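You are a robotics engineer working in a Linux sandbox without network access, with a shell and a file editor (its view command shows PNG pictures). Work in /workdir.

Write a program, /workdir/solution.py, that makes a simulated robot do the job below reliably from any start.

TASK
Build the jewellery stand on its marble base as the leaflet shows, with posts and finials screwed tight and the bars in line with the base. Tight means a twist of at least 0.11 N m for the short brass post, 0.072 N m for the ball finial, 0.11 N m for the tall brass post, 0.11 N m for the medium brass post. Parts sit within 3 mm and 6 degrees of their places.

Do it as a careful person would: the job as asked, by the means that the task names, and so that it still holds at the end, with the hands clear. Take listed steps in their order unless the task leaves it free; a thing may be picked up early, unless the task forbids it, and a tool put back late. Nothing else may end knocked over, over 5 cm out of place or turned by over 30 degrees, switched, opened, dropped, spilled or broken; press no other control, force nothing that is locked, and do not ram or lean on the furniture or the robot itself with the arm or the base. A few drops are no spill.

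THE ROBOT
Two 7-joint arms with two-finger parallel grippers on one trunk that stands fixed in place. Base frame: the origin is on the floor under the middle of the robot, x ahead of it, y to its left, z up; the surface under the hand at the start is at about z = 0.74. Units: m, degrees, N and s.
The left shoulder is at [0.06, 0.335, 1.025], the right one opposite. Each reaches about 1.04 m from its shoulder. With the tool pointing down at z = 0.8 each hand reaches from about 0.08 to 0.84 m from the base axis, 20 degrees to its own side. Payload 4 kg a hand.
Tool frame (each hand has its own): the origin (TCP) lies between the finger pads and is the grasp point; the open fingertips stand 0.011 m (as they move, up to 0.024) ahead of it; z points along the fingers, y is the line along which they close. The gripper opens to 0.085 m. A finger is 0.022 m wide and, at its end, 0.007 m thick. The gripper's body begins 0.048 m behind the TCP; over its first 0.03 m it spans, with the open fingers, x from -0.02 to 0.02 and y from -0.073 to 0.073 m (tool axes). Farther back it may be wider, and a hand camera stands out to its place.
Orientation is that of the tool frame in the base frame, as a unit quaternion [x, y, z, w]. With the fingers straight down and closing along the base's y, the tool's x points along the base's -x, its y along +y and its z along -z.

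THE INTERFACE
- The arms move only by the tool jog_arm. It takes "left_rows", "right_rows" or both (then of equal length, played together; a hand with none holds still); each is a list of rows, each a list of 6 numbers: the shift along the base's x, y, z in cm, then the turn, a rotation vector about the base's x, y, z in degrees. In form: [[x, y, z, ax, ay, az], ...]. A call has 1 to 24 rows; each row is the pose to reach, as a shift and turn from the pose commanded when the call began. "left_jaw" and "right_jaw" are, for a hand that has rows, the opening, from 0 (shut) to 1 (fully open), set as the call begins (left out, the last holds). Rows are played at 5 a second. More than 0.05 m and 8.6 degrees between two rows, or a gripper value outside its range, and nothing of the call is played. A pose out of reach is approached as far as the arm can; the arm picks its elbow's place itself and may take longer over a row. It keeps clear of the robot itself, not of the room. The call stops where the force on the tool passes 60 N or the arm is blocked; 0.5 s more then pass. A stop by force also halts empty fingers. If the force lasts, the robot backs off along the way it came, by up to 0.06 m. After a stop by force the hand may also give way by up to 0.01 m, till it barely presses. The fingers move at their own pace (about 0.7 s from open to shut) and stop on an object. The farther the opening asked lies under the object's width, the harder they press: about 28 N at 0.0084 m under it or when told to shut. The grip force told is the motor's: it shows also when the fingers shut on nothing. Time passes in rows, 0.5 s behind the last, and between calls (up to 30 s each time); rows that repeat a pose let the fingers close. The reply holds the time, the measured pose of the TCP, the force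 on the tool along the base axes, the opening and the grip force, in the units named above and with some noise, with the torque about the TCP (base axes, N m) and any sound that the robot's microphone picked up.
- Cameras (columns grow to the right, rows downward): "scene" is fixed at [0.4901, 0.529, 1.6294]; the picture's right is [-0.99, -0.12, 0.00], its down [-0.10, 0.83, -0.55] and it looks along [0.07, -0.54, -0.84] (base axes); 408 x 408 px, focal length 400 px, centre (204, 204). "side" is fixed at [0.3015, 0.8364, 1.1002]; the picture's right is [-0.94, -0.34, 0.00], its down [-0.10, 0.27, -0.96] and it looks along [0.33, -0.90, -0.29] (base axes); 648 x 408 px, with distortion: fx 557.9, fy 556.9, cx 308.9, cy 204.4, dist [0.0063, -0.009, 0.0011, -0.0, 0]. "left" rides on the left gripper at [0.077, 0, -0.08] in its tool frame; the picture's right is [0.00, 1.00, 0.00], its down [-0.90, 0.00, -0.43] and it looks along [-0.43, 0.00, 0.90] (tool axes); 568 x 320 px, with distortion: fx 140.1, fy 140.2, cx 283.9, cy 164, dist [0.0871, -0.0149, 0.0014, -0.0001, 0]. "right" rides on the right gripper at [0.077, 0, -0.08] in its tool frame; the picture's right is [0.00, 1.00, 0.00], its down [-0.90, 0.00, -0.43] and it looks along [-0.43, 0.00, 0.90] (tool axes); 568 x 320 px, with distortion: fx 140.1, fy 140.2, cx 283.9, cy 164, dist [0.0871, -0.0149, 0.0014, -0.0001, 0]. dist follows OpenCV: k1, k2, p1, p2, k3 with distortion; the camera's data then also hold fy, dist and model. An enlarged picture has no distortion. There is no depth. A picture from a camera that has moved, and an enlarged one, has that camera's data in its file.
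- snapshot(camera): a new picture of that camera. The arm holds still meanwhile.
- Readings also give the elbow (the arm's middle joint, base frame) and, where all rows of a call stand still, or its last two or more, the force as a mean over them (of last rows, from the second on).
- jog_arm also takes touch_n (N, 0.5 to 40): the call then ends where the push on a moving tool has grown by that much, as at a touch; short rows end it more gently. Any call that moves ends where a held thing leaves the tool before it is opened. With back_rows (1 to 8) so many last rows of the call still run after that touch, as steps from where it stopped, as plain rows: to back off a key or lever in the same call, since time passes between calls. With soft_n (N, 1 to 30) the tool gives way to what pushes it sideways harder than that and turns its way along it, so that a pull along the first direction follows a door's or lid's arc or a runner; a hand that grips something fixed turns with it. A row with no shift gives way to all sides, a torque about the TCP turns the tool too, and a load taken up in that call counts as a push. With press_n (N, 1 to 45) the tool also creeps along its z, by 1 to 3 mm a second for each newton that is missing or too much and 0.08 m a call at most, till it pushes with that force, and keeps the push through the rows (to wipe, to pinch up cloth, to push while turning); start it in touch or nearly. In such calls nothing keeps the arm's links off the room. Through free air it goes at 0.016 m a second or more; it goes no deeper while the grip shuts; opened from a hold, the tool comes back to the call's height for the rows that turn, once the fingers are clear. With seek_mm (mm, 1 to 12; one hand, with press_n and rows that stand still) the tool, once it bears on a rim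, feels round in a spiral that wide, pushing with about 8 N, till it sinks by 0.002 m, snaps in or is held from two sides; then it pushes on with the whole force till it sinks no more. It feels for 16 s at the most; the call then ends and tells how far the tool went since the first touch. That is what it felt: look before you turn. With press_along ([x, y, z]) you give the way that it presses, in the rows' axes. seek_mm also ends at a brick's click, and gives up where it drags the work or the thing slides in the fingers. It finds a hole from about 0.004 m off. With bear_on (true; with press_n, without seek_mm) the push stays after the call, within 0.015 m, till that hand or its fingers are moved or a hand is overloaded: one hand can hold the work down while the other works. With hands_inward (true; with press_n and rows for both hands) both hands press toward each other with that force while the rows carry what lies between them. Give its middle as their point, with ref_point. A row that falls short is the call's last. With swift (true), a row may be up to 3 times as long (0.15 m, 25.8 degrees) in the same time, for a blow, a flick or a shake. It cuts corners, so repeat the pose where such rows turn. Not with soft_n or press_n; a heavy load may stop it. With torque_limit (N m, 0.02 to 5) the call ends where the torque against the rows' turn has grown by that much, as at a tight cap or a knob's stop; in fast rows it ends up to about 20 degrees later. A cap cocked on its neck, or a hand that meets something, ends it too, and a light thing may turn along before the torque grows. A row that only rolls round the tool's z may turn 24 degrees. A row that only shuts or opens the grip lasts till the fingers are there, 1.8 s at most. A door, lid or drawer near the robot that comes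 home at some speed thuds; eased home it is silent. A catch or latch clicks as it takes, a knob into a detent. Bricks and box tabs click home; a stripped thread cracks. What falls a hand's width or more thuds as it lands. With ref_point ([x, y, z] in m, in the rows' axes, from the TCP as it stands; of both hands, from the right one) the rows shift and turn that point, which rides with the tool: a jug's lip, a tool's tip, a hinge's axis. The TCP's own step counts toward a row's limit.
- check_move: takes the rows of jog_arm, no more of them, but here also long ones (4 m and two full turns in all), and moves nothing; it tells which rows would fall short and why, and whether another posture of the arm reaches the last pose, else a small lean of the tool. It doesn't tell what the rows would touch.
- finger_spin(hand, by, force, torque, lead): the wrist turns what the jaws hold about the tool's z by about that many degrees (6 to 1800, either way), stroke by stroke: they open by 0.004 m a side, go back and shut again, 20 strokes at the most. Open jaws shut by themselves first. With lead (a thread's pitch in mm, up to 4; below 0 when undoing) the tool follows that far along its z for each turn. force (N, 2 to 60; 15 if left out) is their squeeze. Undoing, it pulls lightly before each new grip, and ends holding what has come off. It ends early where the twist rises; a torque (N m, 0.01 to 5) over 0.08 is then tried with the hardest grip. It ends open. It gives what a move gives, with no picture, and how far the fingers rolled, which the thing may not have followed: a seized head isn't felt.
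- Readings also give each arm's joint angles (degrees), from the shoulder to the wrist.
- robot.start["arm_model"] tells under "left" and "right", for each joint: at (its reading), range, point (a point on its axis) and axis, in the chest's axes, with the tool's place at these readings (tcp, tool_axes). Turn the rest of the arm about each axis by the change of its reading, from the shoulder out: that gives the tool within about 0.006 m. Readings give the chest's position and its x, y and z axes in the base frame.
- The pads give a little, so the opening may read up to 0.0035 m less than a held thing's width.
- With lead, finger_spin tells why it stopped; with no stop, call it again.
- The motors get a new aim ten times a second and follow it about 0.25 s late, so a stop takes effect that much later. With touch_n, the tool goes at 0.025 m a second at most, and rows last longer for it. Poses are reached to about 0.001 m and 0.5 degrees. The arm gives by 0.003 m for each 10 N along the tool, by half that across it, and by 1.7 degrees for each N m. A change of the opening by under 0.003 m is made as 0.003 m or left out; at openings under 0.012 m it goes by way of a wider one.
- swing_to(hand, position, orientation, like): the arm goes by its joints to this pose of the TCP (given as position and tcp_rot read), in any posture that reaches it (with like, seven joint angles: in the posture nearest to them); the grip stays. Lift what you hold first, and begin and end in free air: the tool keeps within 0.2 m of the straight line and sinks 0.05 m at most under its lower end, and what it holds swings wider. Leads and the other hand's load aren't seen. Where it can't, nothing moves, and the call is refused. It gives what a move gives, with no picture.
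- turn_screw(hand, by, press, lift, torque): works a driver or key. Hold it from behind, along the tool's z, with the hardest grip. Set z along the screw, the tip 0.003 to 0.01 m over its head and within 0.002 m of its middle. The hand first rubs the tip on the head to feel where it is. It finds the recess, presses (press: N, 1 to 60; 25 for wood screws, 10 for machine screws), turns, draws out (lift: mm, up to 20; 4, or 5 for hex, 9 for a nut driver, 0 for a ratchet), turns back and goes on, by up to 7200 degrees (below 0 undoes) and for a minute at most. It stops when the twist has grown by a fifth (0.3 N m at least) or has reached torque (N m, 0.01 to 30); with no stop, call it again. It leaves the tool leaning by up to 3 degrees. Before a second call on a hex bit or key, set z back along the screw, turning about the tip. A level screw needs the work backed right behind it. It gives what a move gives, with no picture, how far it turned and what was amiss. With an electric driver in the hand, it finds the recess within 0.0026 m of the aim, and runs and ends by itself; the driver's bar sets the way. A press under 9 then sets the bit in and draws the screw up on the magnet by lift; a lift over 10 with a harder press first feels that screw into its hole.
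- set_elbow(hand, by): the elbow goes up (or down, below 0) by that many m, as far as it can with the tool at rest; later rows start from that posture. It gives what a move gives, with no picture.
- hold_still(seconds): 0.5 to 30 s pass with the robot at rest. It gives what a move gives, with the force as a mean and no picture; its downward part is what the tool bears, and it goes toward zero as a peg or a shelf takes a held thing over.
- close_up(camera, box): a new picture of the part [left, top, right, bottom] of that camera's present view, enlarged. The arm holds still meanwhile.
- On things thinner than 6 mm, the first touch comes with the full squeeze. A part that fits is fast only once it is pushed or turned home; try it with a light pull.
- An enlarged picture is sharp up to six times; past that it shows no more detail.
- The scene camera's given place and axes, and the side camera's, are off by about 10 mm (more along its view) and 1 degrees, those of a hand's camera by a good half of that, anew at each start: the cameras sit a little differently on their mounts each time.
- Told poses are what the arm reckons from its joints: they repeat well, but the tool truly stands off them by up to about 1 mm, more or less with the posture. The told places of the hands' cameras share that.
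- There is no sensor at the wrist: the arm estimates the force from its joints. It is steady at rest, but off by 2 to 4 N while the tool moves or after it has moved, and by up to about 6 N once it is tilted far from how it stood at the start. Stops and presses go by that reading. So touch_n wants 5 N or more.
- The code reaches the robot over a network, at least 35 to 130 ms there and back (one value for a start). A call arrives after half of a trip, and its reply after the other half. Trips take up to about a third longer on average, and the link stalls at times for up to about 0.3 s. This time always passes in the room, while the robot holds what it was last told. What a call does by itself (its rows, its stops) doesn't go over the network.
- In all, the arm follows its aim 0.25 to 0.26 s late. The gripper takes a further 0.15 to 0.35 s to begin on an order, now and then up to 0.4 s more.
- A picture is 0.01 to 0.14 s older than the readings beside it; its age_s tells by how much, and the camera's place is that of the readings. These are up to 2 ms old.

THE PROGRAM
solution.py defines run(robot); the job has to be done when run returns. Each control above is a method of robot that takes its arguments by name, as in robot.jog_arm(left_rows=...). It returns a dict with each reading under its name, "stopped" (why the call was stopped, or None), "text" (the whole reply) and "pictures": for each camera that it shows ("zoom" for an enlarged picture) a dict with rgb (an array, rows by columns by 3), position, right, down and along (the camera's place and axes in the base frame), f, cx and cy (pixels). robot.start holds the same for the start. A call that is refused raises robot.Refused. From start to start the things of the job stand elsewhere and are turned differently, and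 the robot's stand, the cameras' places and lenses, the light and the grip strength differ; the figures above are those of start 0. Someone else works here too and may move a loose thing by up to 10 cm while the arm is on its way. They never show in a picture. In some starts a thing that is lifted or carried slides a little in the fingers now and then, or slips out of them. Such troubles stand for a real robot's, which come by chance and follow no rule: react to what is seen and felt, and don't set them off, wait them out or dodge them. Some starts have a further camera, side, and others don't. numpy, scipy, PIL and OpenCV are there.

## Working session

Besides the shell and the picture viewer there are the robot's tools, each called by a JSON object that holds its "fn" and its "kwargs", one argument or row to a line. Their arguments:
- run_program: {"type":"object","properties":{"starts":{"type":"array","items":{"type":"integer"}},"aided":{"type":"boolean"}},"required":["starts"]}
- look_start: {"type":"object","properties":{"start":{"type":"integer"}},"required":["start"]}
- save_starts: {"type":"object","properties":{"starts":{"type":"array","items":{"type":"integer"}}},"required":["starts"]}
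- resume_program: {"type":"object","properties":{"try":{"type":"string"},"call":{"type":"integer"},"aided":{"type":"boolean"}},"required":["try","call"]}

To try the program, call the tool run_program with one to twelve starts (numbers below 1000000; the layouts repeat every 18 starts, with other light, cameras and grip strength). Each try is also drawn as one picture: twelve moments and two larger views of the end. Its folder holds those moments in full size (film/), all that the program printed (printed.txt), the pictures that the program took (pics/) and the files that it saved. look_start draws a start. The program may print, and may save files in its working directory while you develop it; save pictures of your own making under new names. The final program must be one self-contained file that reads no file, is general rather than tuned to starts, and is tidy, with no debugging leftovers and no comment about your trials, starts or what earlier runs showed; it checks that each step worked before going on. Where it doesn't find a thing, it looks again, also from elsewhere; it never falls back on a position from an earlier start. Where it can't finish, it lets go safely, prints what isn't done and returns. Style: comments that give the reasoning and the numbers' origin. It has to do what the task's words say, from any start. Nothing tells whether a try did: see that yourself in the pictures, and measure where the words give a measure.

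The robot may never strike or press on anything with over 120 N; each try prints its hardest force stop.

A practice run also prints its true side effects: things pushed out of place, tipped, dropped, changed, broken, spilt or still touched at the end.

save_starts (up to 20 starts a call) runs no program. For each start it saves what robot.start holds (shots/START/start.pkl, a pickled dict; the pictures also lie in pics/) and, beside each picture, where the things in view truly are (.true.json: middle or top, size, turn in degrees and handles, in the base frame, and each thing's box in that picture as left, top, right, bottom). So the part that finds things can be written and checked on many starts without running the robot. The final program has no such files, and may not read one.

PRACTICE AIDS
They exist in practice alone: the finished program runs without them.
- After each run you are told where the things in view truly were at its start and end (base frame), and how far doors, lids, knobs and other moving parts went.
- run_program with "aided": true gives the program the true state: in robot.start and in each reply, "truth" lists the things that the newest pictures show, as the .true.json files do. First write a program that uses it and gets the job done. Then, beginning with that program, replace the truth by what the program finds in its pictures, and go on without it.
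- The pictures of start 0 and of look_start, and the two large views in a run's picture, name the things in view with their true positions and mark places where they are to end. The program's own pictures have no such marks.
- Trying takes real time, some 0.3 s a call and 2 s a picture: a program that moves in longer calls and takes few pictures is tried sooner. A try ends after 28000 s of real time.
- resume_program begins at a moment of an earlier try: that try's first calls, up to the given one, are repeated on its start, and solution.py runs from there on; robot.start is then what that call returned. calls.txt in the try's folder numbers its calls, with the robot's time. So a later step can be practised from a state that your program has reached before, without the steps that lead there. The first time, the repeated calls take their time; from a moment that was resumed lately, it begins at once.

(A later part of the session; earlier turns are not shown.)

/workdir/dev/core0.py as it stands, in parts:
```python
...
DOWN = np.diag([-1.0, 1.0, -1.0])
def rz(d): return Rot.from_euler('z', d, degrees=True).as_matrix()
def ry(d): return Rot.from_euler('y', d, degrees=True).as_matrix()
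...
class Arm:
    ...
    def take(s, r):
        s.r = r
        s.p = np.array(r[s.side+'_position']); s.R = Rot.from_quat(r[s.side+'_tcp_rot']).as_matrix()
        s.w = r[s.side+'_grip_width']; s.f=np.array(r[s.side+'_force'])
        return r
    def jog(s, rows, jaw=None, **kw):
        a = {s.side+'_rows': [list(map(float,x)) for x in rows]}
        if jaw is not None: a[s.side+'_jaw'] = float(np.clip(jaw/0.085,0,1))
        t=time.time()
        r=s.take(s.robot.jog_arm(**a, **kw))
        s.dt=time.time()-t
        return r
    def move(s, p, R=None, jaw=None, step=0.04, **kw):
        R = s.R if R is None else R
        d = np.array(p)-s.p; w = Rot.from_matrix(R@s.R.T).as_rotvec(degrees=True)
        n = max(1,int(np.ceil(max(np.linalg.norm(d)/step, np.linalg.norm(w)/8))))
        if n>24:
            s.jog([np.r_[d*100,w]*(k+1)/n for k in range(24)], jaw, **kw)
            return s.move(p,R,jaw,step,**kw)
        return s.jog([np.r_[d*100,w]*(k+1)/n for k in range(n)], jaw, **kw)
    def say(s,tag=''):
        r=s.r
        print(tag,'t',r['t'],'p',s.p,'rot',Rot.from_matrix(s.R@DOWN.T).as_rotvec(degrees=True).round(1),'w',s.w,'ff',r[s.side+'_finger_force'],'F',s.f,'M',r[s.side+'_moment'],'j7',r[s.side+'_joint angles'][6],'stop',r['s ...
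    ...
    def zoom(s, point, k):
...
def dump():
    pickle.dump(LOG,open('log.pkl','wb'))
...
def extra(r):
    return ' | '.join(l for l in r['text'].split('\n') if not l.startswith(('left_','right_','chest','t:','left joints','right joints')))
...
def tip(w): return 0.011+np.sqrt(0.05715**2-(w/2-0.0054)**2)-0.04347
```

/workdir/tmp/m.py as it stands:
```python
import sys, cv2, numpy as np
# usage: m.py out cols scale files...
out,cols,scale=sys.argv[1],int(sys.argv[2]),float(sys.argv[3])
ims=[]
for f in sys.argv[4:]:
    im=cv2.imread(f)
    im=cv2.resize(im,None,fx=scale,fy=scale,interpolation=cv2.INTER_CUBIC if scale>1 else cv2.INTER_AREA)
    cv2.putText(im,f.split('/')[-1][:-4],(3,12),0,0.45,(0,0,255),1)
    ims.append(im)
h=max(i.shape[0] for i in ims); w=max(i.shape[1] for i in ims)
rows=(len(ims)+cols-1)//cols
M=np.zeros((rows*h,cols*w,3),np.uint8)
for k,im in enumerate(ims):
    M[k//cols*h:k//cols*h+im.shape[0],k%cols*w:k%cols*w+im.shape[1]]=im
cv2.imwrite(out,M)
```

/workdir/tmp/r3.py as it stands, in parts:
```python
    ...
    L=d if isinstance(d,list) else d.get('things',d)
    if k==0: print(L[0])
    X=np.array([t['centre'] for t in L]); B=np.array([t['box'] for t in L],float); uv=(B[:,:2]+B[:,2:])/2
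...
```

View /workdir/tmp/a.png

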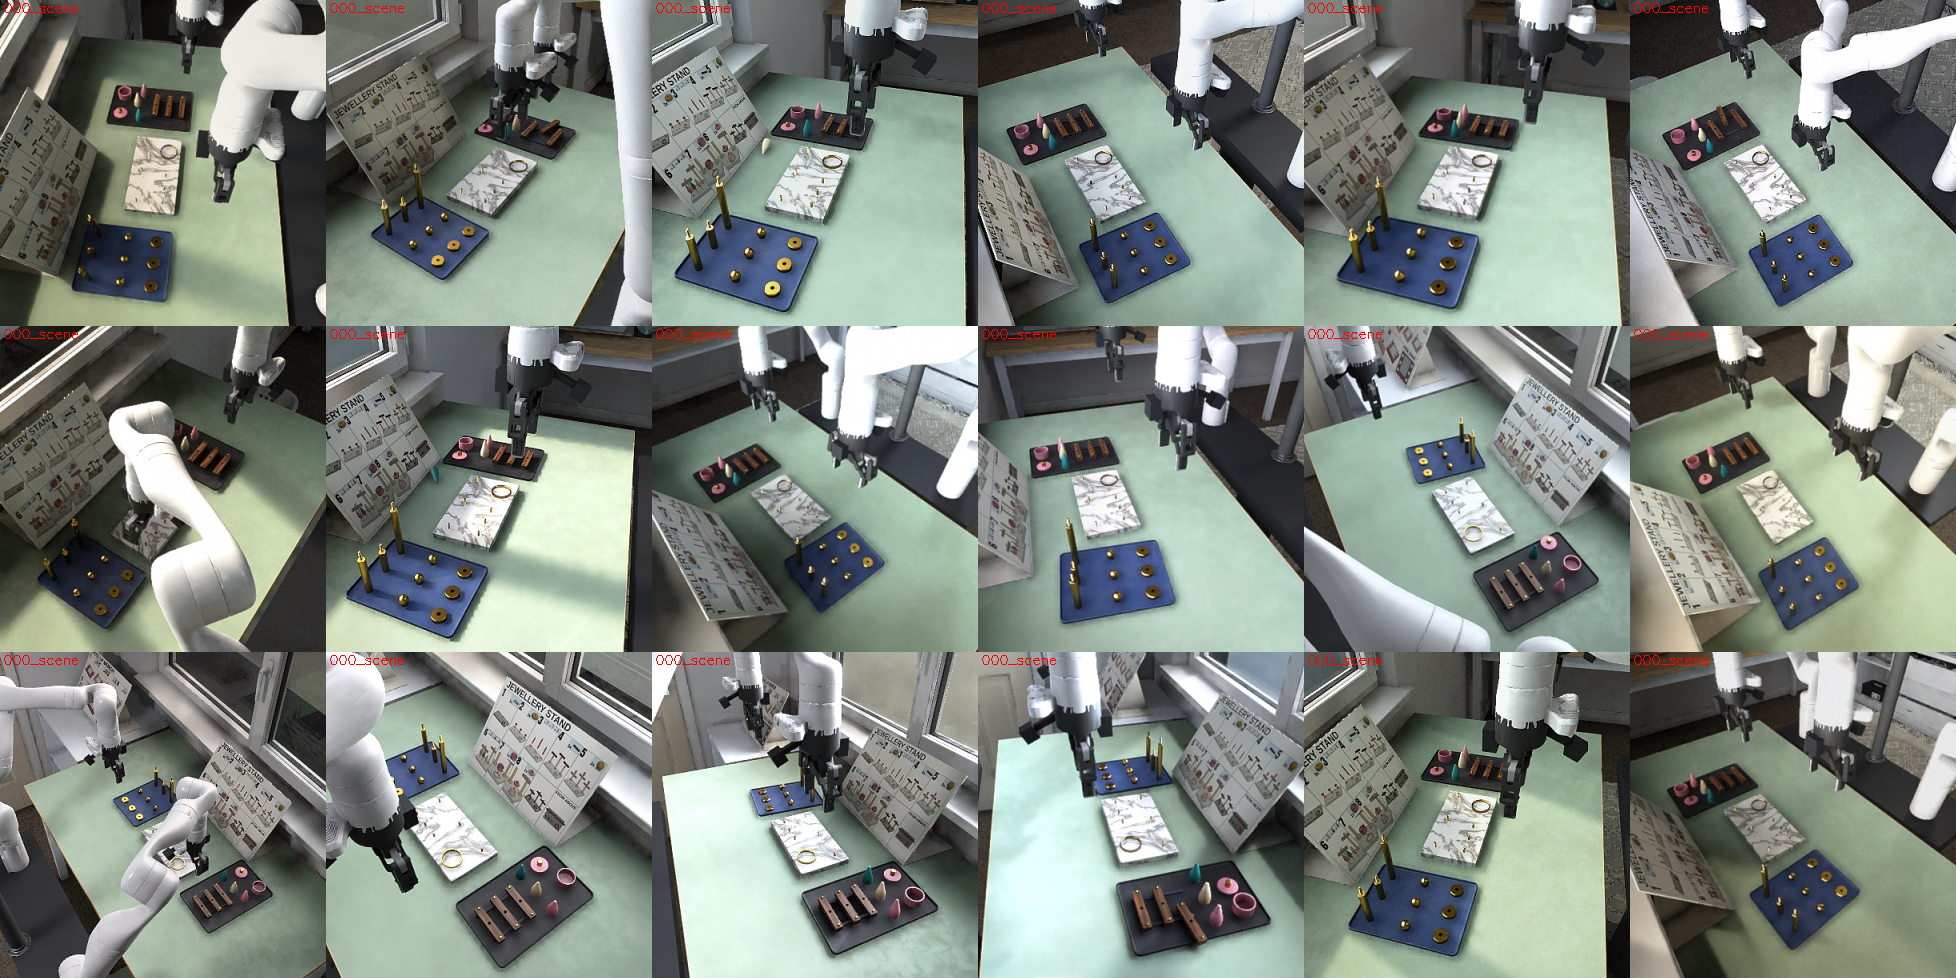

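```bash
cd /workdir && sed -i "s/    if k==0: print(L\[0\])/    L=[t for t in L if 'box' in t]/" tmp/r3.py && python3 tmp/r3.py
```

```text
0 [0.566 0.01 ] 0.0 23396   [0.605 0.118] L0.608 R0.726  [0.605 0.010] L0.675 R0.685  [0.605 -0.098] L0.722 R0.625
1 [0.567 0.011] 0.0 31467   [0.606 0.119] L0.609 R0.728  [0.606 0.011] L0.675 R0.686  [0.606 -0.097] L0.723 R0.627
2 [0.577 0.003] 1.0 31837   [0.614 0.111] L0.619 R0.729  [0.616 0.004] L0.687 R0.690  [0.618 -0.104] L0.736 R0.634
3 [0.629 0.06 ] 0.0 31790   [0.668 0.168] L0.650 R0.805  [0.668 0.060] L0.706 R0.760  [0.668 -0.048] L0.744 R0.700
4 [ 0.615 -0.065] 0.0 31283   [0.654 0.043] L0.681 R0.722  [0.654 -0.065] L0.752 R0.692  [0.654 -0.173] L0.805 R0.646
5 [ 0.594 -0.03 ] 0.0 29474   [0.633 0.078] L0.648 R0.724  [0.633 -0.030] L0.717 R0.688  [0.633 -0.138] L0.768 R0.636
6 [ 0.664 -0.207] 16.0 26146   [0.672 -0.093] L0.763 R0.677  [0.701 -0.196] L0.864 R0.695  [0.731 -0.300] L0.944 R0.700
7 [0.566 0.01 ] 0.0 31144   [0.605 0.118] L0.608 R0.726  [0.605 0.010] L0.675 R0.685  [0.605 -0.098] L0.722 R0.625
8 [0.579 0.006] 1.0 32368   [0.616 0.114] L0.619 R0.732  [0.618 0.007] L0.687 R0.693  [0.620 -0.101] L0.736 R0.637
9 [0.647 0.109] -5.0 30153   [0.695 0.213] L0.666 R0.854  [0.686 0.106] L0.705 R0.799  [0.676 -0.002] L0.729 R0.727
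10 [ 0.616 -0.085] 0.0 33459   [0.655 0.023] L0.691 R0.712  [0.655 -0.085] L0.764 R0.685  [0.655 -0.193] L0.819 R0.642
11 [0.576 0.108] -1.0 31296   [0.617 0.215] L0.592 R0.799  [0.615 0.107] L0.642 R0.746  [0.613 -0.000] L0.675 R0.675
12 [0.52  0.109] -16.0 26980   [0.587 0.202] L0.567 R0.769  [0.557 0.098] L0.597 R0.698  [0.528 -0.005] L0.610 R0.605
13 [ 0.616 -0.042] 0.0 31099   [0.655 0.066] L0.672 R0.735  [0.655 -0.042] L0.741 R0.702  [0.655 -0.150] L0.792 R0.653
14 [0.562 0.014] 0.0 31594   [0.601 0.122] L0.603 R0.726  [0.601 0.014] L0.670 R0.683  [0.601 -0.094] L0.717 R0.624
15 [ 0.613 -0.086] 1.0 31610   [0.650 0.022] L0.687 R0.708  [0.652 -0.085] L0.761 R0.682  [0.654 -0.193] L0.818 R0.641
16 [0.618 0.056] 1.0 31474   [0.655 0.164] L0.639 R0.793  [0.657 0.057] L0.698 R0.750  [0.659 -0.051] L0.739 R0.691
17 [0.567 0.058] -1.0 28619   [0.608 0.165] L0.595 R0.759  [0.606 0.057] L0.654 R0.710  [0.604 -0.050] L0.694 R0.644
```

```bash
cd /workdir && sed -n 60,80p runs/006_start0/calls.txt | cut -c1-200; cat runs/006_start0/printed.txt | cut -c1-260 | sed -n 28,70p; cat shots/0/pics/000_scene.true.json | head -c 1500
```

```text
60 66.1 s snapshot
61 88.2 s finger_spin
62 88.2 s close_up
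63 88.3 s snapshot
64 119.5 s finger_spin
65 119.5 s close_up
66 119.6 s snapshot
67 151.4 s finger_spin
68 151.5 s close_up
69 151.5 s snapshot
70 172.1 s finger_spin
71 172.1 s close_up
72 172.2 s snapshot
73 202.4 s finger_spin
74 202.5 s close_up
75 202.6 s snapshot
76 214.0 s finger_spin
77 214.0 s close_up
78 214.1 s snapshot
79 226.3 s finger_spin
80 226.4 s close_up
[([0.613, -0.097, 0.765], -90.0, 0), ([0.613, 0.011, 0.765], -90.0, 0), ([0.612, 0.117, 0.765], -90.0, 0)]
at t 56.0 p [0.7026 0.2907 0.8045] rot [ 0.1 -0.1 90.1] w 0.03 ff 0.1 F [ 0.   1.5 -0.4] M [-0.22, 0.12, 0.03] j7 82.3 stop None
grip t 57.3 p [0.7026 0.2907 0.8045] rot [ 0.1 -0.1 90.1] w 0.016 ff 28.2 F [ 0.2  1.7 -0.4] M [-0.23, 0.17, 0.0] j7 82.3 stop None
over t 64.6 p [0.6126 0.119  0.8396] rot [  -0.     0.2 -180. ] w 0.016 ff 27.9 F [0.  0.  0.1] M [0.07, -0.01, -0.09] j7 -14.7 stop None
down t 65.9 p [0.6133 0.118  0.8325] rot [  0.   -0.2 179.9] w 0.016 ff 27.5 F [-0.2  1.1  0.5] M [-0.15, 0.03, 0.0] j7 -14.7 stop stopped in row 1 (left hand): the force on the tool changed by as much as was asked; the commanded pose now lies on the row's lin
stopped in row 1 (left hand): the force on the tool changed by as much as was asked; the commanded pose now lies on the row's line, as far along as the tool got
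[([0.612, 0.117, 0.813], 0.0, 0)]
spin t 88.2 p [0.6124 0.1179 0.8311] rot [ 0.  -0.2 -0.7] w 0.0248 ff 0.0 F [0.  1.3 1. ] M [-0.2, 0.04, -0.05] j7 138.5 stop None
fingers rolled: 360.0 | strokes: 3
[([0.612, 0.117, 0.812], -1.0, 0)]
spin t 119.5 p [0.6127 0.1179 0.8294] rot [ 0.1  0.2 -0.7] w 0.0248 ff 0.1 F [-0.9  1.1  1.9] M [-0.02, -0.08, -0.01] j7 138.3 stop None
fingers rolled: 360.0 | strokes: 3
[([0.612, 0.117, 0.811], -1.0, 0)]
spin t 151.4 p [0.613  0.1178 0.8276] rot [ 0.2  0.2 -1. ] w 0.0248 ff 0.1 F [-0.7  1.7  0.9] M [-0.22, -0.14, 0.05] j7 138.1 stop None
fingers rolled: 360.0 | strokes: 3
[([0.612, 0.117, 0.81], -1.0, 0)]
spin t 172.1 p [0.6128 0.1181 0.8278] rot [  0.7  -0.2 165.4] w 0.0248 ff 0.2 F [0.4 1.9 0.1] M [-0.26, -0.11, -0.1] j7 -5.7 stop the twist at the wrist rose to the torque asked for
fingers rolled: 2.0 | strokes: 2 | stopped: the twist at the wrist rose to the torque asked for
[([0.612, 0.117, 0.81], -3.0, 0)]
spin t 202.4 p [0.6127 0.1189 0.828 ] rot [  0.6   0.  154.6] w 0.0248 ff 0.1 F [1.3 1.  0.8] M [-0.23, 0.41, -0.03] j7 3.6 stop the twist at the wrist rose to the torque asked for
fingers rolled: 190.0 | strokes: 4 | stopped: the twist at the wrist rose to the torque asked for
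[([0.612, 0.117, 0.81], -6.0, 0)]
spin t 214.0 p [0.6123 0.1185 0.8281] rot [  0.6   0.  153.3] w 0.0248 ff 0.1 F [0.1 1.5 0.2] M [-0.05, 0.14, 0.04] j7 4.5 stop the twist at the wrist rose to the torque asked for
fingers rolled: 2.0 | strokes: 2 | stopped: the twist at the wrist rose to the torque asked for
[([0.612, 0.117, 0.81], -6.0, 0)]
spin t 226.3 p [0.6124 0.1186 0.8282] rot [  0.3  -0.1 139.8] w 0.0248 ff 0.1 F [0.4 1.6 0.4] M [-0.21, 0.07, 0.05] j7 16.0 stop the twist at the wrist rose to the torque asked for
fingers rolled: 12.0 | strokes: 2 | stopped: the twist at the wrist rose to the torque asked for
[([0.612, 0.117, 0.81], -6.0, 0)]
spin t 238.0 p [0.6123 0.1187 0.8283] rot [  0.3  -0.1 135.6] w 0.0248 ff 0.0 F [0.6 1.5 0.8] M [-0.16, 0.17, -0.05] j7 19.5 stop the twist at the wrist rose to the torque asked for
fingers rolled: 2.0 | strokes: 2 | stopped: the twist at the wrist rose to the torque asked for
[([0.612, 0.117, 0.81], -6.0, 0)]
{"time_s": 0.0, "things": [{"name": "brass collar", "centre": [0.537, 0.35, 0.75], "size": [0.032, 0.03, 0.01], "yaw": -90.0, "tilt": 0, "foot_top_z": [0.745, 0.755], "box": [180, 350, 196, 366]}, {"name": "walnut bar", "centre": [0.508, -0.27, 0.761], "size": [0.098, 0.018, 0.02], "yaw": -90.0, "tilt": 0, "foot_top_z": [0.751, 0.771], "box": [223, 121, 232, 150]}, {"name": "brass collar", "centre": [0.537, 0.29, 0.75], "size": [0.032, 0.03, 0.01], "yaw": -90.0, "tilt": 0, "foot_top_z": [0.745, 0.755], "box": [185, 321, 199, 337]}, {"name": "walnut bar", "centre": [0.555, -0.27, 0.761], "size": [0.098, 0.018, 0.02], "yaw": -90.0, "tilt": 0, "foot_top_z": [0.751, 0.771], "box": [206, 119, 216, 148]}, {"name": "brass collar", "centre": [0.537, 0.23, 0.75], "size": [0.032, 0.03, 0.01], "yaw": -90.0, "tilt": 0, "foot_top_z":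 [0.745, 0.755], "box": [188, 295, 203, 310]}, {"name": "walnut bar", "centre": [0.602, -0.27, 0.761], "size": [0.098, 0.018, 0.02], "yaw": -90.0, "tilt": 0, "foot_top_z": [0.751, 0.771], "box": [190, 118, 200, 147]}, {"name": "ring cone", "centre": [0.654, -0.33, 0.773], "size": [0.026, 0.026, 0.056], "yaw": -90.0, "tilt": 0, "foot_top_z": [0.745, 0.801], "box": [176, 105, 185, 122]}, {"name": "ring cone", "centre": [0.654, -0.21, 0.773], "size": [0.026, 0.026, 0.056], "yaw": -90.0, "tilt": 0, "foot_top_z": [0.745, 0.801], "box": [170, 135, 179, 153]}, {"name": "ring cone", "centre": [0.67, -0.28, 0.773], "size": [0.026, 0.026, 0.056], "yaw": -68.0, "tilt": 0
```

```bash
cd /workdir && cat >> dev/core0.py <<'E'

def arms(robot):
    r=robot.hold_still(seconds=0.5); out=[]
    for side in ('left','right'):
        a=Arm.__new__(Arm); a.robot=robot; a.side=side; a.take(r); out.append(a)
    return out
def T(robot,*names,zmin=0.79):
    out={}
    for cam in ('side','scene'):
        r=robot.snapshot(camera=cam)
        for t in r.get('truth',[]):
            if any(n in t['name'] for n in names) and t['centre'][2]>zmin: out[tuple(t['centre'])]=(t['name'],t['centre'],t['yaw'],t['tilt'])
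        if out: break
    print('    truth',list(out.values()))
def yawof(a): 
    return np.degrees(np.arctan2(-a.R[0,1],a.R[1,1]))
def near(phi,tilt): return rz(phi)@ry(-tilt)@DOWN
def far(phi,tilt): return rz(phi+180)@ry(tilt)@DOWN
def roll(a,deg,dz=0,rate=24,**kw):
    n=int(np.ceil(abs(deg)/rate))
    return a.jog([[0,0,dz*100*(k+1)/n,0,0,deg*(k+1)/n] for k in range(n)],**kw)
E
cat > dev/e6.py <<'E'
def screw(robot,A,s,z,name,y0,stroke,n,wopen):
    for i in range(n):
        A.jog([[0]*6],jaw=0.0); 
        roll(A,-stroke,-stroke/360*0.001); A.say('turned'); z-=stroke/360*0.001
        A.jog([[0]*6],jaw=wopen); T(robot,name)
        if i<n-1:
            roll(A,stroke-8); A.move([*s,z],rz(y0)@DOWN); A.say('back')
def run(robot):
    L,R=arms(robot)
    S=[np.array([0.6126,0.0106+d]) for d in (0.1076,0,-0.1076)]
    L.move([*S[0],0.95],rz(150)@DOWN); L.move([0.65,0.3,0.96],rz(80)@DOWN);L.move([0.65,0.35,0.96],near(0,15),jaw=0.032)
    c=np.array([0.7023,0.351]); z=0.745+0.095-0.012
    L.move([*c,0.92],near(0,15)); L.move([*c,z],near(0,15),step=0.02); L.jog([[0]*6],jaw=0.0); L.say('medium')
    L.move([*c,0.92],near(0,15)); L.move([0.55,0.33,0.92],near(0,15)); L.move([0.53,0.05,0.92],near(-15,15)); L.move([*S[2],0.90],near(-15,15)); T(robot,'medium')
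    L.move([*S[2],z+0.025+0.012],near(-15,15)); L.say('over'); L.zoom([*S[2],0.78],5)
    L.move([*S[2],z+0.023],near(-15,15),touch_n=6); L.say('down'); T(robot,'medium')
    if L.p[2]>z+0.030:
        L.jog([[0]*6]*3,press_n=10,seek_mm=5,press_along=[0,0,-1]); L.say('seek'); print(extra(L.r))
    L.jog([[0]*6],jaw=0.032); T(robot,'medium'); L.move([*S[2],0.96],near(-15,15)); L.move([0.55,0.1,0.98],near(0,0)); L.move([0.5,0.35,1.0],near(60,0))
    s=np.array([0.6128,-0.0968]); z=0.773+0.095-0.026+tip(0.016)
    R.move([*s,0.96],rz(0)@DOWN,jaw=0.026); R.move([*s,z],rz(0)@DOWN,step=0.02)
    screw(robot,R,s,z,'medium',0,300,4,0.026)
    R.move([*s,0.96]); R.move([0.45,-0.35,1.0],rz(-200)@DOWN); R.move([0.45,-0.35,1.0],rz(-90)@DOWN)
    c=np.array([0.7023,0.231]); z=0.745+0.13-0.026+tip(0.016)
    L.move([*c,0.96],rz(90)@DOWN,jaw=0.03); L.move([*c,z],rz(90)@DOWN,step=0.02); L.jog([[0]*6],jaw=0.0); L.say('tall')
    L.move([*c,0.94]); L.move([0.68,0.05,0.94],rz(200)@DOWN); L.move([*S[1],0.93],rz(310)@DOWN); L.move([*S[1],z+0.025+0.012]); L.zoom([*S[1],0.78],5)
    L.move([*S[1],z+0.023],touch_n=6); L.say('down'); T(robot,'tall')
    if L.p[2]>z+0.030:
        L.jog([[0]*6]*3,press_n=10,seek_mm=5); L.say('seek'); print(extra(L.r))
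    screw(robot,L,S[1],L.p[2],'tall',310,300,4,0.026)
    L.move([*S[1],0.99]); L.move([0.5,0.35,1.0],rz(90)@DOWN)
    Y=rz(-90)@DOWN; z=0.7525+tip(0.018)
    for x,s,h in ((0.602,[0.6123,0.1172],0.06),(0.555,[0.6126,0.0106],0.13),(0.508,[0.6128,-0.0968],0.095)):
        b=np.array([x,-0.27])
        R.move([*b,0.9],Y,jaw=0.03); R.move([*b,z],Y,step=0.02); R.jog([[0]*6],jaw=0.005); R.say('bar')
        zs=z-0.751+0.77+h
        R.move([*b,zs+0.05],Y); R.move([0.53,s[1],zs+0.04],Y); R.move([*s,zs+0.035],Y); R.move([*s,zs+0.025],Y); R.say('over'); T(robot,'bar')
        R.move([*s,zs-0.002],Y,touch_n=6); R.say('down')
        if R.p[2]>zs+0.008:
            R.jog([[0]*6]*3,press_n=10,seek_mm=5); R.say('seek')
        R.jog([[0]*6],jaw=0.03); R.move([*s,zs+0.04],Y); R.move([0.53,s[1],zs+0.05],Y); R.move([0.53,-0.27,zs+0.05],Y); T(robot,'bar')
    R.move([0.45,-0.35,1.0],Y)
    print('CHECKPOINT',robot.hold_still(seconds=0.5)['t'])
    c=np.array([0.6173,0.291]); z=0.745+0.007+tip(0.022)
    L.move([*c,0.9],rz(90)@DOWN,jaw=0.036); L.move([*c,z],rz(90)@DOWN,step=0.02); L.jog([[0]*6],jaw=0.01); L.say('finial')
    L.move([*c,0.98])
    for s,h in ((S[0],0.06),(S[1],0.13)):
        zs=z-0.745+0.784+h
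        L.move([*s,0.98],rz(90)@DOWN); L.move([*s,zs+0.011]); L.zoom(L.p-[0,0,0.02],5)
        L.move([*s,zs-0.002],touch_n=6); L.say(f'down {zs}'); T(robot,'finial')
        L.move([*s,zs+0.02],touch_n=6); L.say('up'); T(robot,'finial')
        if L.r['stopped']: break
        L.move([*s,0.98])
    dump()
E
cat dev/core0.py dev/e6.py > solution.py
```

```text
(no output)
```

{"fn": "resume_program", "kwargs": {
  "try": "006_start0",
  "call": 72,
  "aided": true
}}

```text
start 0: the program ran to its end; ended at 403 s after 137 calls; force stops 0; side effects: js finial1 is still touched; picture: runs/010_start0/film.png
truly, at the start (base frame, m): brass collar middle [0.537, 0.35, 0.75], turned -90.0 degrees; walnut bar middle [0.508, -0.27, 0.761], turned -90.0 degrees; brass collar middle [0.537, 0.29, 0.75], turned -90.0 degrees; walnut bar middle [0.555, -0.27, 0.761], turned -90.0 degrees; brass collar middle [0.537, 0.23, 0.75], turned -90.0 degrees; walnut bar middle [0.602, -0.27, 0.761], turned -90.0 degrees; ring cone middle [0.654, -0.33, 0.773], turned -90.0 degrees; ring cone middle [0.654, -0.21, 0.773], turned -90.0 degrees; ring cone middle [0.67, -0.28, 0.773], turned -68.0 degrees; trinket pot middle [0.725, -0.315, 0.758], turned -90.0 degrees; trinket pot lid middle [0.725, -0.225, 0.758], turned -90.0 degrees; short brass post middle [0.702, 0.29, 0.785], turned -90.0 degrees; ball finial middle [0.617, 0.35, 0.757], turned -90.0 degrees; tall brass post middle [0.702, 0.23, 0.82], turned -90.0 degrees; ball finial middle [0.617, 0.29, 0.757], turned -90.0 degrees; medium brass post middle [0.702, 0.35, 0.803], turned -90.0 degrees
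truly, at the end (base frame, m): brass collar middle [0.613, -0.097, 0.765], turned -90.0 degrees; walnut bar middle [0.613, -0.097, 0.875], turned -90.0 degrees; brass collar middle [0.613, 0.011, 0.765], turned -90.0 degrees; walnut bar middle [0.612, 0.011, 0.91], turned -90.0 degrees; brass collar middle [0.612, 0.117, 0.765], turned -90.0 degrees; walnut bar middle [0.612, 0.117, 0.84], turned -90.0 degrees; ring cone middle [0.654, -0.33, 0.773], turned -90.0 degrees; ring cone middle [0.654, -0.21, 0.773], turned -90.0 degrees; ring cone middle [0.67, -0.28, 0.773], turned -68.0 degrees; trinket pot middle [0.725, -0.315, 0.758], turned -90.0 degrees; trinket pot lid middle [0.725, -0.225, 0.758], turned -90.0 degrees; short brass post middle [0.612, 0.117, 0.81], turned -3.0 degrees; ball finial middle [0.617, 0.35, 0.757], turned -90.0 degrees; tall brass post middle [0.612, 0.01, 0.845], turned 124.0 degrees; ball finial middle [0.612, 0.117, 0.932], turned -112.0 degrees; medium brass post middle [0.612, -0.097, 0.828], turned -111.0 degrees
[-0.2 -0.6  1. ] M [0.05, -0.08, 0.09] j7 56.1 stop stopped in row 1 (right hand): the force on the tool changed by as much as was asked; the commanded pose now lies on the row's line, as far along as the tool got
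    truth [('walnut bar', [0.612, 0.118, 0.84], -90.0, 0)]
bar t 355.9 p [ 0.5552 -0.2707  0.7775] rot [  0.1  -0.3 -89.7] w 0.018 ff 27.9 F [0.5 0.1 1. ] M [0.14, -0.04, -0.07] j7 103.1 stop None
over t 361.8 p [0.6128 0.0117 0.9516] rot [ -0.3  -0.5 -90.3] w 0.018 ff 28.2 F [-0.3 -1.9 -0.9] M [0.23, 0.01, -0.09] j7 66.1 stop None
    truth [('walnut bar', [0.613, 0.012, 0.935], -90.0, 0), ('walnut bar', [0.612, 0.118, 0.84], -90.0, 0)]
down t 363.5 p [0.6127 0.0101 0.9264] rot [  0.1  -0.1 -89.8] w 0.018 ff 27.9 F [-0.1 -1.9  3.8] M [0.1, 0.03, 0.06] j7 67.5 stop None
    truth [('walnut bar', [0.613, 0.011, 0.91], -90.0, 0), ('walnut bar', [0.612, 0.118, 0.84], -90.0, 0)]
bar t 373.3 p [ 0.5078 -0.2694  0.7768] rot [  0.1   0.1 -90.2] w 0.018 ff 27.7 F [-0.4  0.   0.6] M [-0.05, -0.18, -0.14] j7 104.4 stop None
over t 380.0 p [ 0.6134 -0.097   0.9161] rot [ -0.1  -0.1 -90.4] w 0.018 ff 28.1 F [-0.5 -0.1  0.8] M [0.0, -0.17, -0.1] j7 78.6 stop None
    truth [('walnut bar', [0.613, -0.098, 0.9], -90.0, 0), ('walnut bar', [0.613, 0.011, 0.91], -90.0, 0), ('walnut bar', [0.612, 0.118, 0.84], -90.0, 0)]
down t 381.8 p [ 0.6132 -0.0969  0.8905] rot [  0.    0.  -89.8] w 0.018 ff 27.7 F [-0.3 -0.1  2.7] M [-0.02, 0.06, -0.03] j7 80.1 stop None
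    truth [('walnut bar', [0.613, -0.097, 0.875], -90.0, 0), ('walnut bar', [0.613, 0.011, 0.91], -90.0, 0), ('walnut bar', [0.612, 0.118, 0.84], -90.0, 0)]
CHECKPOINT 389.9
finial t 396.3 p [0.6176 0.2905 0.7767] rot [ 0.5  0.  89.8] w 0.0212 ff 27.7 F [0.4 1.7 1.9] M [0.06, 0.26, -0.14] j7 55.9 stop None
down 0.875404972527466 t 402.0 p [0.6135 0.1162 0.9015] rot [-0.9 -0.4 89.9] w 0.0152 ff 9.7 F [-0.8  0.   1.3] M [-0.09, 0.09, 0.01] j7 46.2 stop stopped in row 1 (left hand): the force on the tool changed by as much as was asked; the commanded pose now lies on the row's line, as far along as the tool got
    truth [('ball finial', [0.612, 0.117, 0.932], -112.0, 0)]
up t 403.1 p [0.6131 0.1165 0.9016] rot [ 0.  -0.3 89.8] w 0.0152 ff 9.4 F [0.6 0.2 1. ] M [-0.29, 0.18, 0.17] j7 46.5 stop stopped in row 1 (left hand): the force on the tool changed by as much as was asked; the commanded pose now lies on the row's line, as far along as the tool got
    truth [('ball finial', [0.612, 0.117, 0.932], -112.0, 0)]
```

```bash
cd /workdir; cat runs/010_start0/printed.txt | cut -c1-260; tail -25 runs/010_start0/calls.txt; ls runs/010_start0/pics | tail; ls runs/010_start0/film
```

```text
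medium t 183.4 p [0.7017 0.3511 0.8275] rot [ -0.2 -14.9  -0.1] w 0.016 ff 28.0 F [-0.2  2.   1.5] M [-0.24, 0.15, -0.23] j7 157.4 stop None
    truth [('medium brass post', [0.612, -0.098, 0.876], -105.0, 0)]
over t 190.8 p [ 0.6125 -0.0961  0.8637] rot [ -2.1 -14.8 -15.1] w 0.016 ff 28.5 F [ 0.8  1.8 -0.5] M [-0.27, 0.31, -0.17] j7 134.1 stop None
down t 192.3 p [ 0.6128 -0.0962  0.8556] rot [ -2.  -14.9 -15.1] w 0.016 ff 27.2 F [-0.3  1.9  1.5] M [-0.13, -0.01, -0.16] j7 133.8 stop stopped in row 1 (left hand): the force on the tool changed by as much as was asked; the commanded pose now lies on the ro
    truth [('medium brass post', [0.612, -0.097, 0.831], -105.0, 0)]
    truth [('medium brass post', [0.612, -0.097, 0.831], -105.0, 0)]
turned t 210.7 p [ 0.6124 -0.0966  0.8658] rot [ 0.5 -0.4 59.9] w 0.0156 ff 27.6 F [ 0.4 -0.2  0.6] M [0.32, -0.01, -0.05] j7 -112.4 stop None
    truth [('medium brass post', [0.612, -0.097, 0.83], -44.0, 0)]
back t 217.7 p [ 0.6128 -0.0968  0.8658] rot [0.1 0.2 0.1] w 0.0256 ff 0.1 F [ 1.8 -1.5 -0.7] M [0.21, 0.21, 0.05] j7 125.3 stop None
turned t 223.8 p [ 0.6123 -0.0965  0.8649] rot [ 0.   0.  59.7] w 0.016 ff 28.4 F [ 0.2 -0.1 -0.7] M [0.08, 0.13, 0.06] j7 -110.7 stop None
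    truth [('medium brass post', [0.612, -0.097, 0.829], 16.0, 0)]
back t 230.7 p [ 0.6128 -0.0961  0.8661] rot [ 0.   0.1 -0.1] w 0.026 ff 0.1 F [-0.1 -0.6 -0.4] M [0.08, -0.1, 0.07] j7 127.5 stop None
turned t 236.8 p [ 0.6125 -0.0965  0.8648] rot [ 0.   0.  59.5] w 0.016 ff 27.9 F [-1.1 -3.  -1. ] M [0.14, 0.28, -0.11] j7 -111.6 stop None
    truth [('medium brass post', [0.612, -0.097, 0.828], 75.0, 0)]
back t 243.5 p [ 0.6123 -0.0965  0.8642] rot [-0.1  0.2  0. ] w 0.0256 ff 0.0 F [ 1.1 -0.6 -0.2] M [0.02, 0.1, 0.05] j7 125.0 stop None
turned t 249.6 p [ 0.6131 -0.0952  0.8642] rot [-0.2  0.  59.8] w 0.0156 ff 27.3 F [3.9 1.2 0.6] M [0.01, 0.27, 0.11] j7 -110.2 stop None
    truth [('medium brass post', [0.612, -0.097, 0.828], -111.0, 0)]
tall t 265.1 p [0.702  0.2306 0.8719] rot [ 0.  0. 90.] w 0.016 ff 27.9 F [0.4 0.3 0.4] M [-0.18, 0.2, 0.12] j7 74.8 stop None
down t 275.5 p [0.6128 0.0113 0.8999] rot [  0.    0.  -50.1] w 0.016 ff 27.8 F [0.1 0.3 0.9] M [0.05, 0.08, -0.05] j7 -150.7 stop stopped in row 1 (left hand): the force on the tool changed by as much as was asked; the commanded pose now lies on the row's lin
    truth [('tall brass post', [0.612, 0.01, 0.848], 130.0, 0)]
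turned t 282.0 p [0.6125 0.0108 0.8988] rot [0.1 0.2 9.6] w 0.016 ff 27.8 F [ 0.8  0.3 -2.7] M [-0.24, 0.18, -0.07] j7 117.5 stop None
    truth [('tall brass post', [0.612, 0.01, 0.848], -169.0, 0)]
back t 289.3 p [0.613  0.0105 0.8988] rot [  0.    0.  -49.9] w 0.026 ff 0.0 F [ 0.1  1.5 -0.5] M [-0.14, 0.19, -0.02] j7 -135.6 stop None
turned t 295.7 p [0.6131 0.0105 0.8976] rot [ 0.1 -0.2  9.8] w 0.016 ff 28.1 F [ 2.   1.1 -0.4] M [0.01, -0.17, -0.13] j7 117.5 stop None
    truth [('tall brass post', [0.612, 0.01, 0.847], -110.0, 0)]
back t 302.9 p [0.6125 0.0106 0.8977] rot [ -0.1   0.2 -50.1] w 0.026 ff 0.0 F [0.2 0.4 0.1] M [0.07, 0.05, -0.07] j7 -137.7 stop None
turned t 310.1 p [0.6126 0.0108 0.8966] rot [-0.1  0.2  9.8] w 0.0156 ff 27.9 F [0.2 1.5 0.6] M [-0.28, 0.04, -0.03] j7 117.8 stop None
    truth [('tall brass post', [0.612, 0.01, 0.846], -50.0, 0)]
back t 318.1 p [0.6127 0.0107 0.8973] rot [  0.    0.1 -50.1] w 0.026 ff 0.1 F [0.8 2.  1.2] M [-0.34, 0.18, -0.02] j7 -137.7 stop None
turned t 324.5 p [0.6126 0.0108 0.8974] rot [-0.1 -0.3  9.9] w 0.016 ff 27.2 F [-1.   1.2  1.4] M [-0.09, -0.1, -0.04] j7 116.5 stop None
    truth [('tall brass post', [0.612, 0.01, 0.845], 124.0, 0)]
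bar t 335.3 p [ 0.6019 -0.2705  0.7772] rot [ -0.   -0.  -90.1] w 0.018 ff 27.9 F [-0.5 -1.8  1. ] M [0.17, -0.05, -0.05] j7 103.0 stop None
over t 342.3 p [0.6115 0.1177 0.8831] rot [  0.1  -0.1 -90.3] w 0.018 ff 27.5 F [-0.3 -0.4 -0.8] M [0.06, 0.04, 0.02] j7 54.4 stop None
    truth [('walnut bar', [0.611, 0.118, 0.866], -90.0, 0)]
down t 344.4 p [0.612  0.1168 0.856 ] rot [  0.    0.  -89.8] w 0.018 ff 28.3 F [-0.2 -0.6  1. ] M [0.05, -0.08, 0.09] j7 56.1 stop stopped in row 1 (right hand): the force on the tool changed by as much as was asked; the commanded pose now lies on the row's l
    truth [('walnut bar', [0.612, 0.118, 0.84], -90.0, 0)]
bar t 355.9 p [ 0.5552 -0.2707  0.7775] rot [  0.1  -0.3 -89.7] w 0.018 ff 27.9 F [0.5 0.1 1. ] M [0.14, -0.04, -0.07] j7 103.1 stop None
over t 361.8 p [0.6128 0.0117 0.9516] rot [ -0.3  -0.5 -90.3] w 0.018 ff 28.2 F [-0.3 -1.9 -0.9] M [0.23, 0.01, -0.09] j7 66.1 stop None
    truth [('walnut bar', [0.613, 0.012, 0.935], -90.0, 0), ('walnut bar', [0.612, 0.118, 0.84], -90.0, 0)]
down t 363.5 p [0.6127 0.0101 0.9264] rot [  0.1  -0.1 -89.8] w 0.018 ff 27.9 F [-0.1 -1.9  3.8] M [0.1, 0.03, 0.06] j7 67.5 stop None
    truth [('walnut bar', [0.613, 0.011, 0.91], -90.0, 0), ('walnut bar', [0.612, 0.118, 0.84], -90.0, 0)]
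bar t 373.3 p [ 0.5078 -0.2694  0.7768] rot [  0.1   0.1 -90.2] w 0.018 ff 27.7 F [-0.4  0.   0.6] M [-0.05, -0.18, -0.14] j7 104.4 stop None
over t 380.0 p [ 0.6134 -0.097   0.9161] rot [ -0.1  -0.1 -90.4] w 0.018 ff 28.1 F [-0.5 -0.1  0.8] M [0.0, -0.17, -0.1] j7 78.6 stop None
    truth [('walnut bar', [0.613, -0.098, 0.9], -90.0, 0), ('walnut bar', [0.613, 0.011, 0.91], -90.0, 0), ('walnut bar', [0.612, 0.118, 0.84], -90.0, 0)]
down t 381.8 p [ 0.6132 -0.0969  0.8905] rot [  0.    0.  -89.8] w 0.018 ff 27.7 F [-0.3 -0.1  2.7] M [-0.02, 0.06, -0.03] j7 80.1 stop None
    truth [('walnut bar', [0.613, -0.097, 0.875], -90.0, 0), ('walnut bar', [0.613, 0.011, 0.91], -90.0, 0), ('walnut bar', [0.612, 0.118, 0.84], -90.0, 0)]
CHECKPOINT 389.9
finial t 396.3 p [0.6176 0.2905 0.7767] rot [ 0.5  0.  89.8] w 0.0212 ff 27.7 F [0.4 1.7 1.9] M [0.06, 0.26, -0.14] j7 55.9 stop None
down 0.875404972527466 t 402.0 p [0.6135 0.1162 0.9015] rot [-0.9 -0.4 89.9] w 0.0152 ff 9.7 F [-0.8  0.   1.3] M [-0.09, 0.09, 0.01] j7 46.2 stop stopped in row 1 (left hand): the force on the tool changed by as much as was asked; the commanded pose now lies 
    truth [('ball finial', [0.612, 0.117, 0.932], -112.0, 0)]
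up t 403.1 p [0.6131 0.1165 0.9016] rot [ 0.  -0.3 89.8] w 0.0152 ff 9.4 F [0.6 0.2 1. ] M [-0.29, 0.18, 0.17] j7 46.5 stop stopped in row 1 (left hand): the force on the tool changed by as much as was asked; the commanded pose now lies on the row's line, as f
    truth [('ball finial', [0.612, 0.117, 0.932], -112.0, 0)]
185 373.3 s jog_arm
186 375.6 s jog_arm
187 377.4 s jog_arm
188 379.3 s jog_arm
189 380.0 s jog_arm
190 380.1 s snapshot
191 381.8 s jog_arm
192 382.9 s jog_arm
193 383.9 s jog_arm
194 385.0 s jog_arm
195 387.4 s jog_arm
196 387.4 s snapshot
197 388.8 s jog_arm
198 389.9 s hold_still
199 392.2 s jog_arm
200 394.1 s jog_arm
201 396.3 s jog_arm
202 398.0 s jog_arm
203 399.6 s jog_arm
204 400.8 s jog_arm
205 401.0 s close_up
206 402.0 s jog_arm
207 402.1 s snapshot
208 403.1 s jog_arm
209 403.2 s snapshot
221_side.json
221_side.png
227_side.json
227_side.png
237_zoom.json
237_zoom.png
239_side.json
239_side.png
241_side.json
241_side.png
00_172s.png
01_182s.png
02_192s.png
03_217s.png
04_230s.png
05_259s.png
06_273s.png
07_304s.png
08_324s.png
09_361s.png
10_380s.png
11_403s.png
```

View /workdir/runs/010_start0/film.png

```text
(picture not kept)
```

```bash
cd /workdir && python3 tmp/m.py tmp/a.png 2 1.4 runs/010_start0/pics/237_zoom.png runs/010_start0/pics/239_side.png runs/010_start0/pics/227_side.png runs/010_start0/film/11_403s.png; cat runs/010_start0/pics/237_zoom.json
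```

```text
{"position": [0.6121, 0.0395, 0.982], "right": [-0.9999, 0.0007, -0.0149], "down": [-0.0056, 0.9051, 0.4253], "along": [0.0138, 0.4253, -0.905], "f": 710.0, "cx": 282.5, "cy": 9.6, "age_s": 0.02}
```

View /workdir/tmp/a.png

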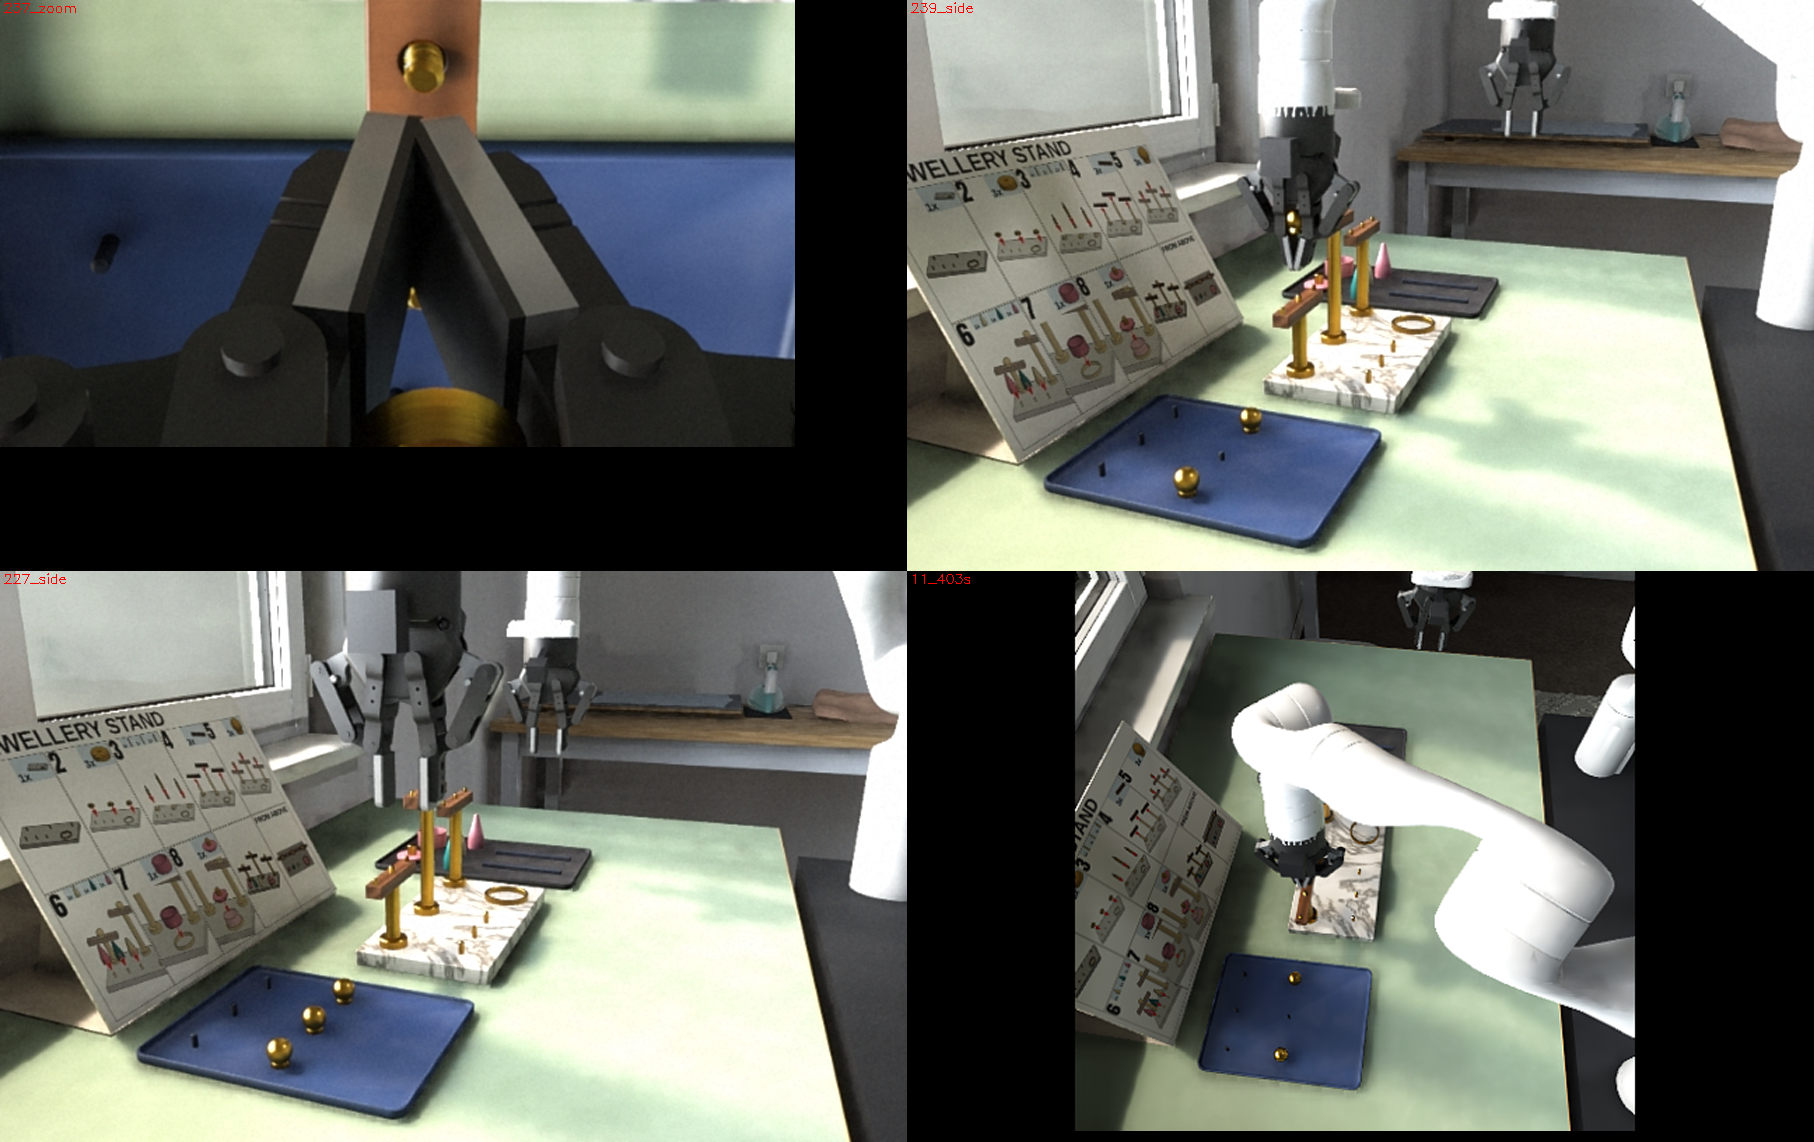

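```bash
cd /workdir && cat > dev/e7.py <<'E'
def TT(robot,y):
    out={}
    for cam in ('side',):
        r=robot.snapshot(camera=cam)
        for t in r.get('truth',[]):
            if abs(t['centre'][1]-y)<0.01 and t['centre'][2]>0.79: out[tuple(t['centre'])]=(t['name'],t['centre'],t['yaw'],t['tilt'])
    print('    truth',list(out.values()))
def screw(robot,A,s,z,y0,strokes,wopen):
    for i,stroke in enumerate(strokes):
        if i:
            roll(A,strokes[i-1]-8); A.move([*s,z],rz(y0)@DOWN)
        A.jog([[0]*6],jaw=0.0); 
        roll(A,-stroke,-stroke/360*0.001); A.say('turned'); z-=stroke/360*0.001
        A.jog([[0]*6],jaw=wopen); TT(robot,s[1])
def run(robot):
    L,R=arms(robot)
    S=[np.array([0.6126,0.0106+d]) for d in (0.1076,0,-0.1076)]
    for s,h,y,y0,strokes in ((S[0],0.06,0.351,150,[120]*11),(S[1],0.13,0.291,300,[300]*3+[160]+[15]*5)):
        c=np.array([0.6173,y]); z=0.745+0.007+tip(0.022)
        L.move([*c,0.9],rz(90)@DOWN,jaw=0.036); L.move([*c,z],rz(90)@DOWN,step=0.02); L.jog([[0]*6],jaw=0.01); L.say('finial')
        zs=z-0.745+0.784+h
        L.move([*c,zs+0.03]); 
        if y0>200: L.move([0.55,0.2,zs+0.03],rz(200)@DOWN)
        L.move([*s,zs+0.03],rz(y0)@DOWN); L.move([*s,zs+0.011]); L.zoom(L.p-[0,0,0.02],5)
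        L.move([*s,zs-0.002],touch_n=6); L.say(f'down {zs}'); TT(robot,s[1])
        print('CHECKPOINT',robot.hold_still(seconds=0.5)['t'])
        screw(robot,L,s,L.p[2],y0,strokes if y0<200 else strokes[:4]+[100],0.031)
        L.move([*s,0.98]); L.move([0.58,0.3,0.98],rz(130)@DOWN)
    dump()
E
cat dev/core0.py dev/e7.py > solution.py
```

```text
(no output)
```

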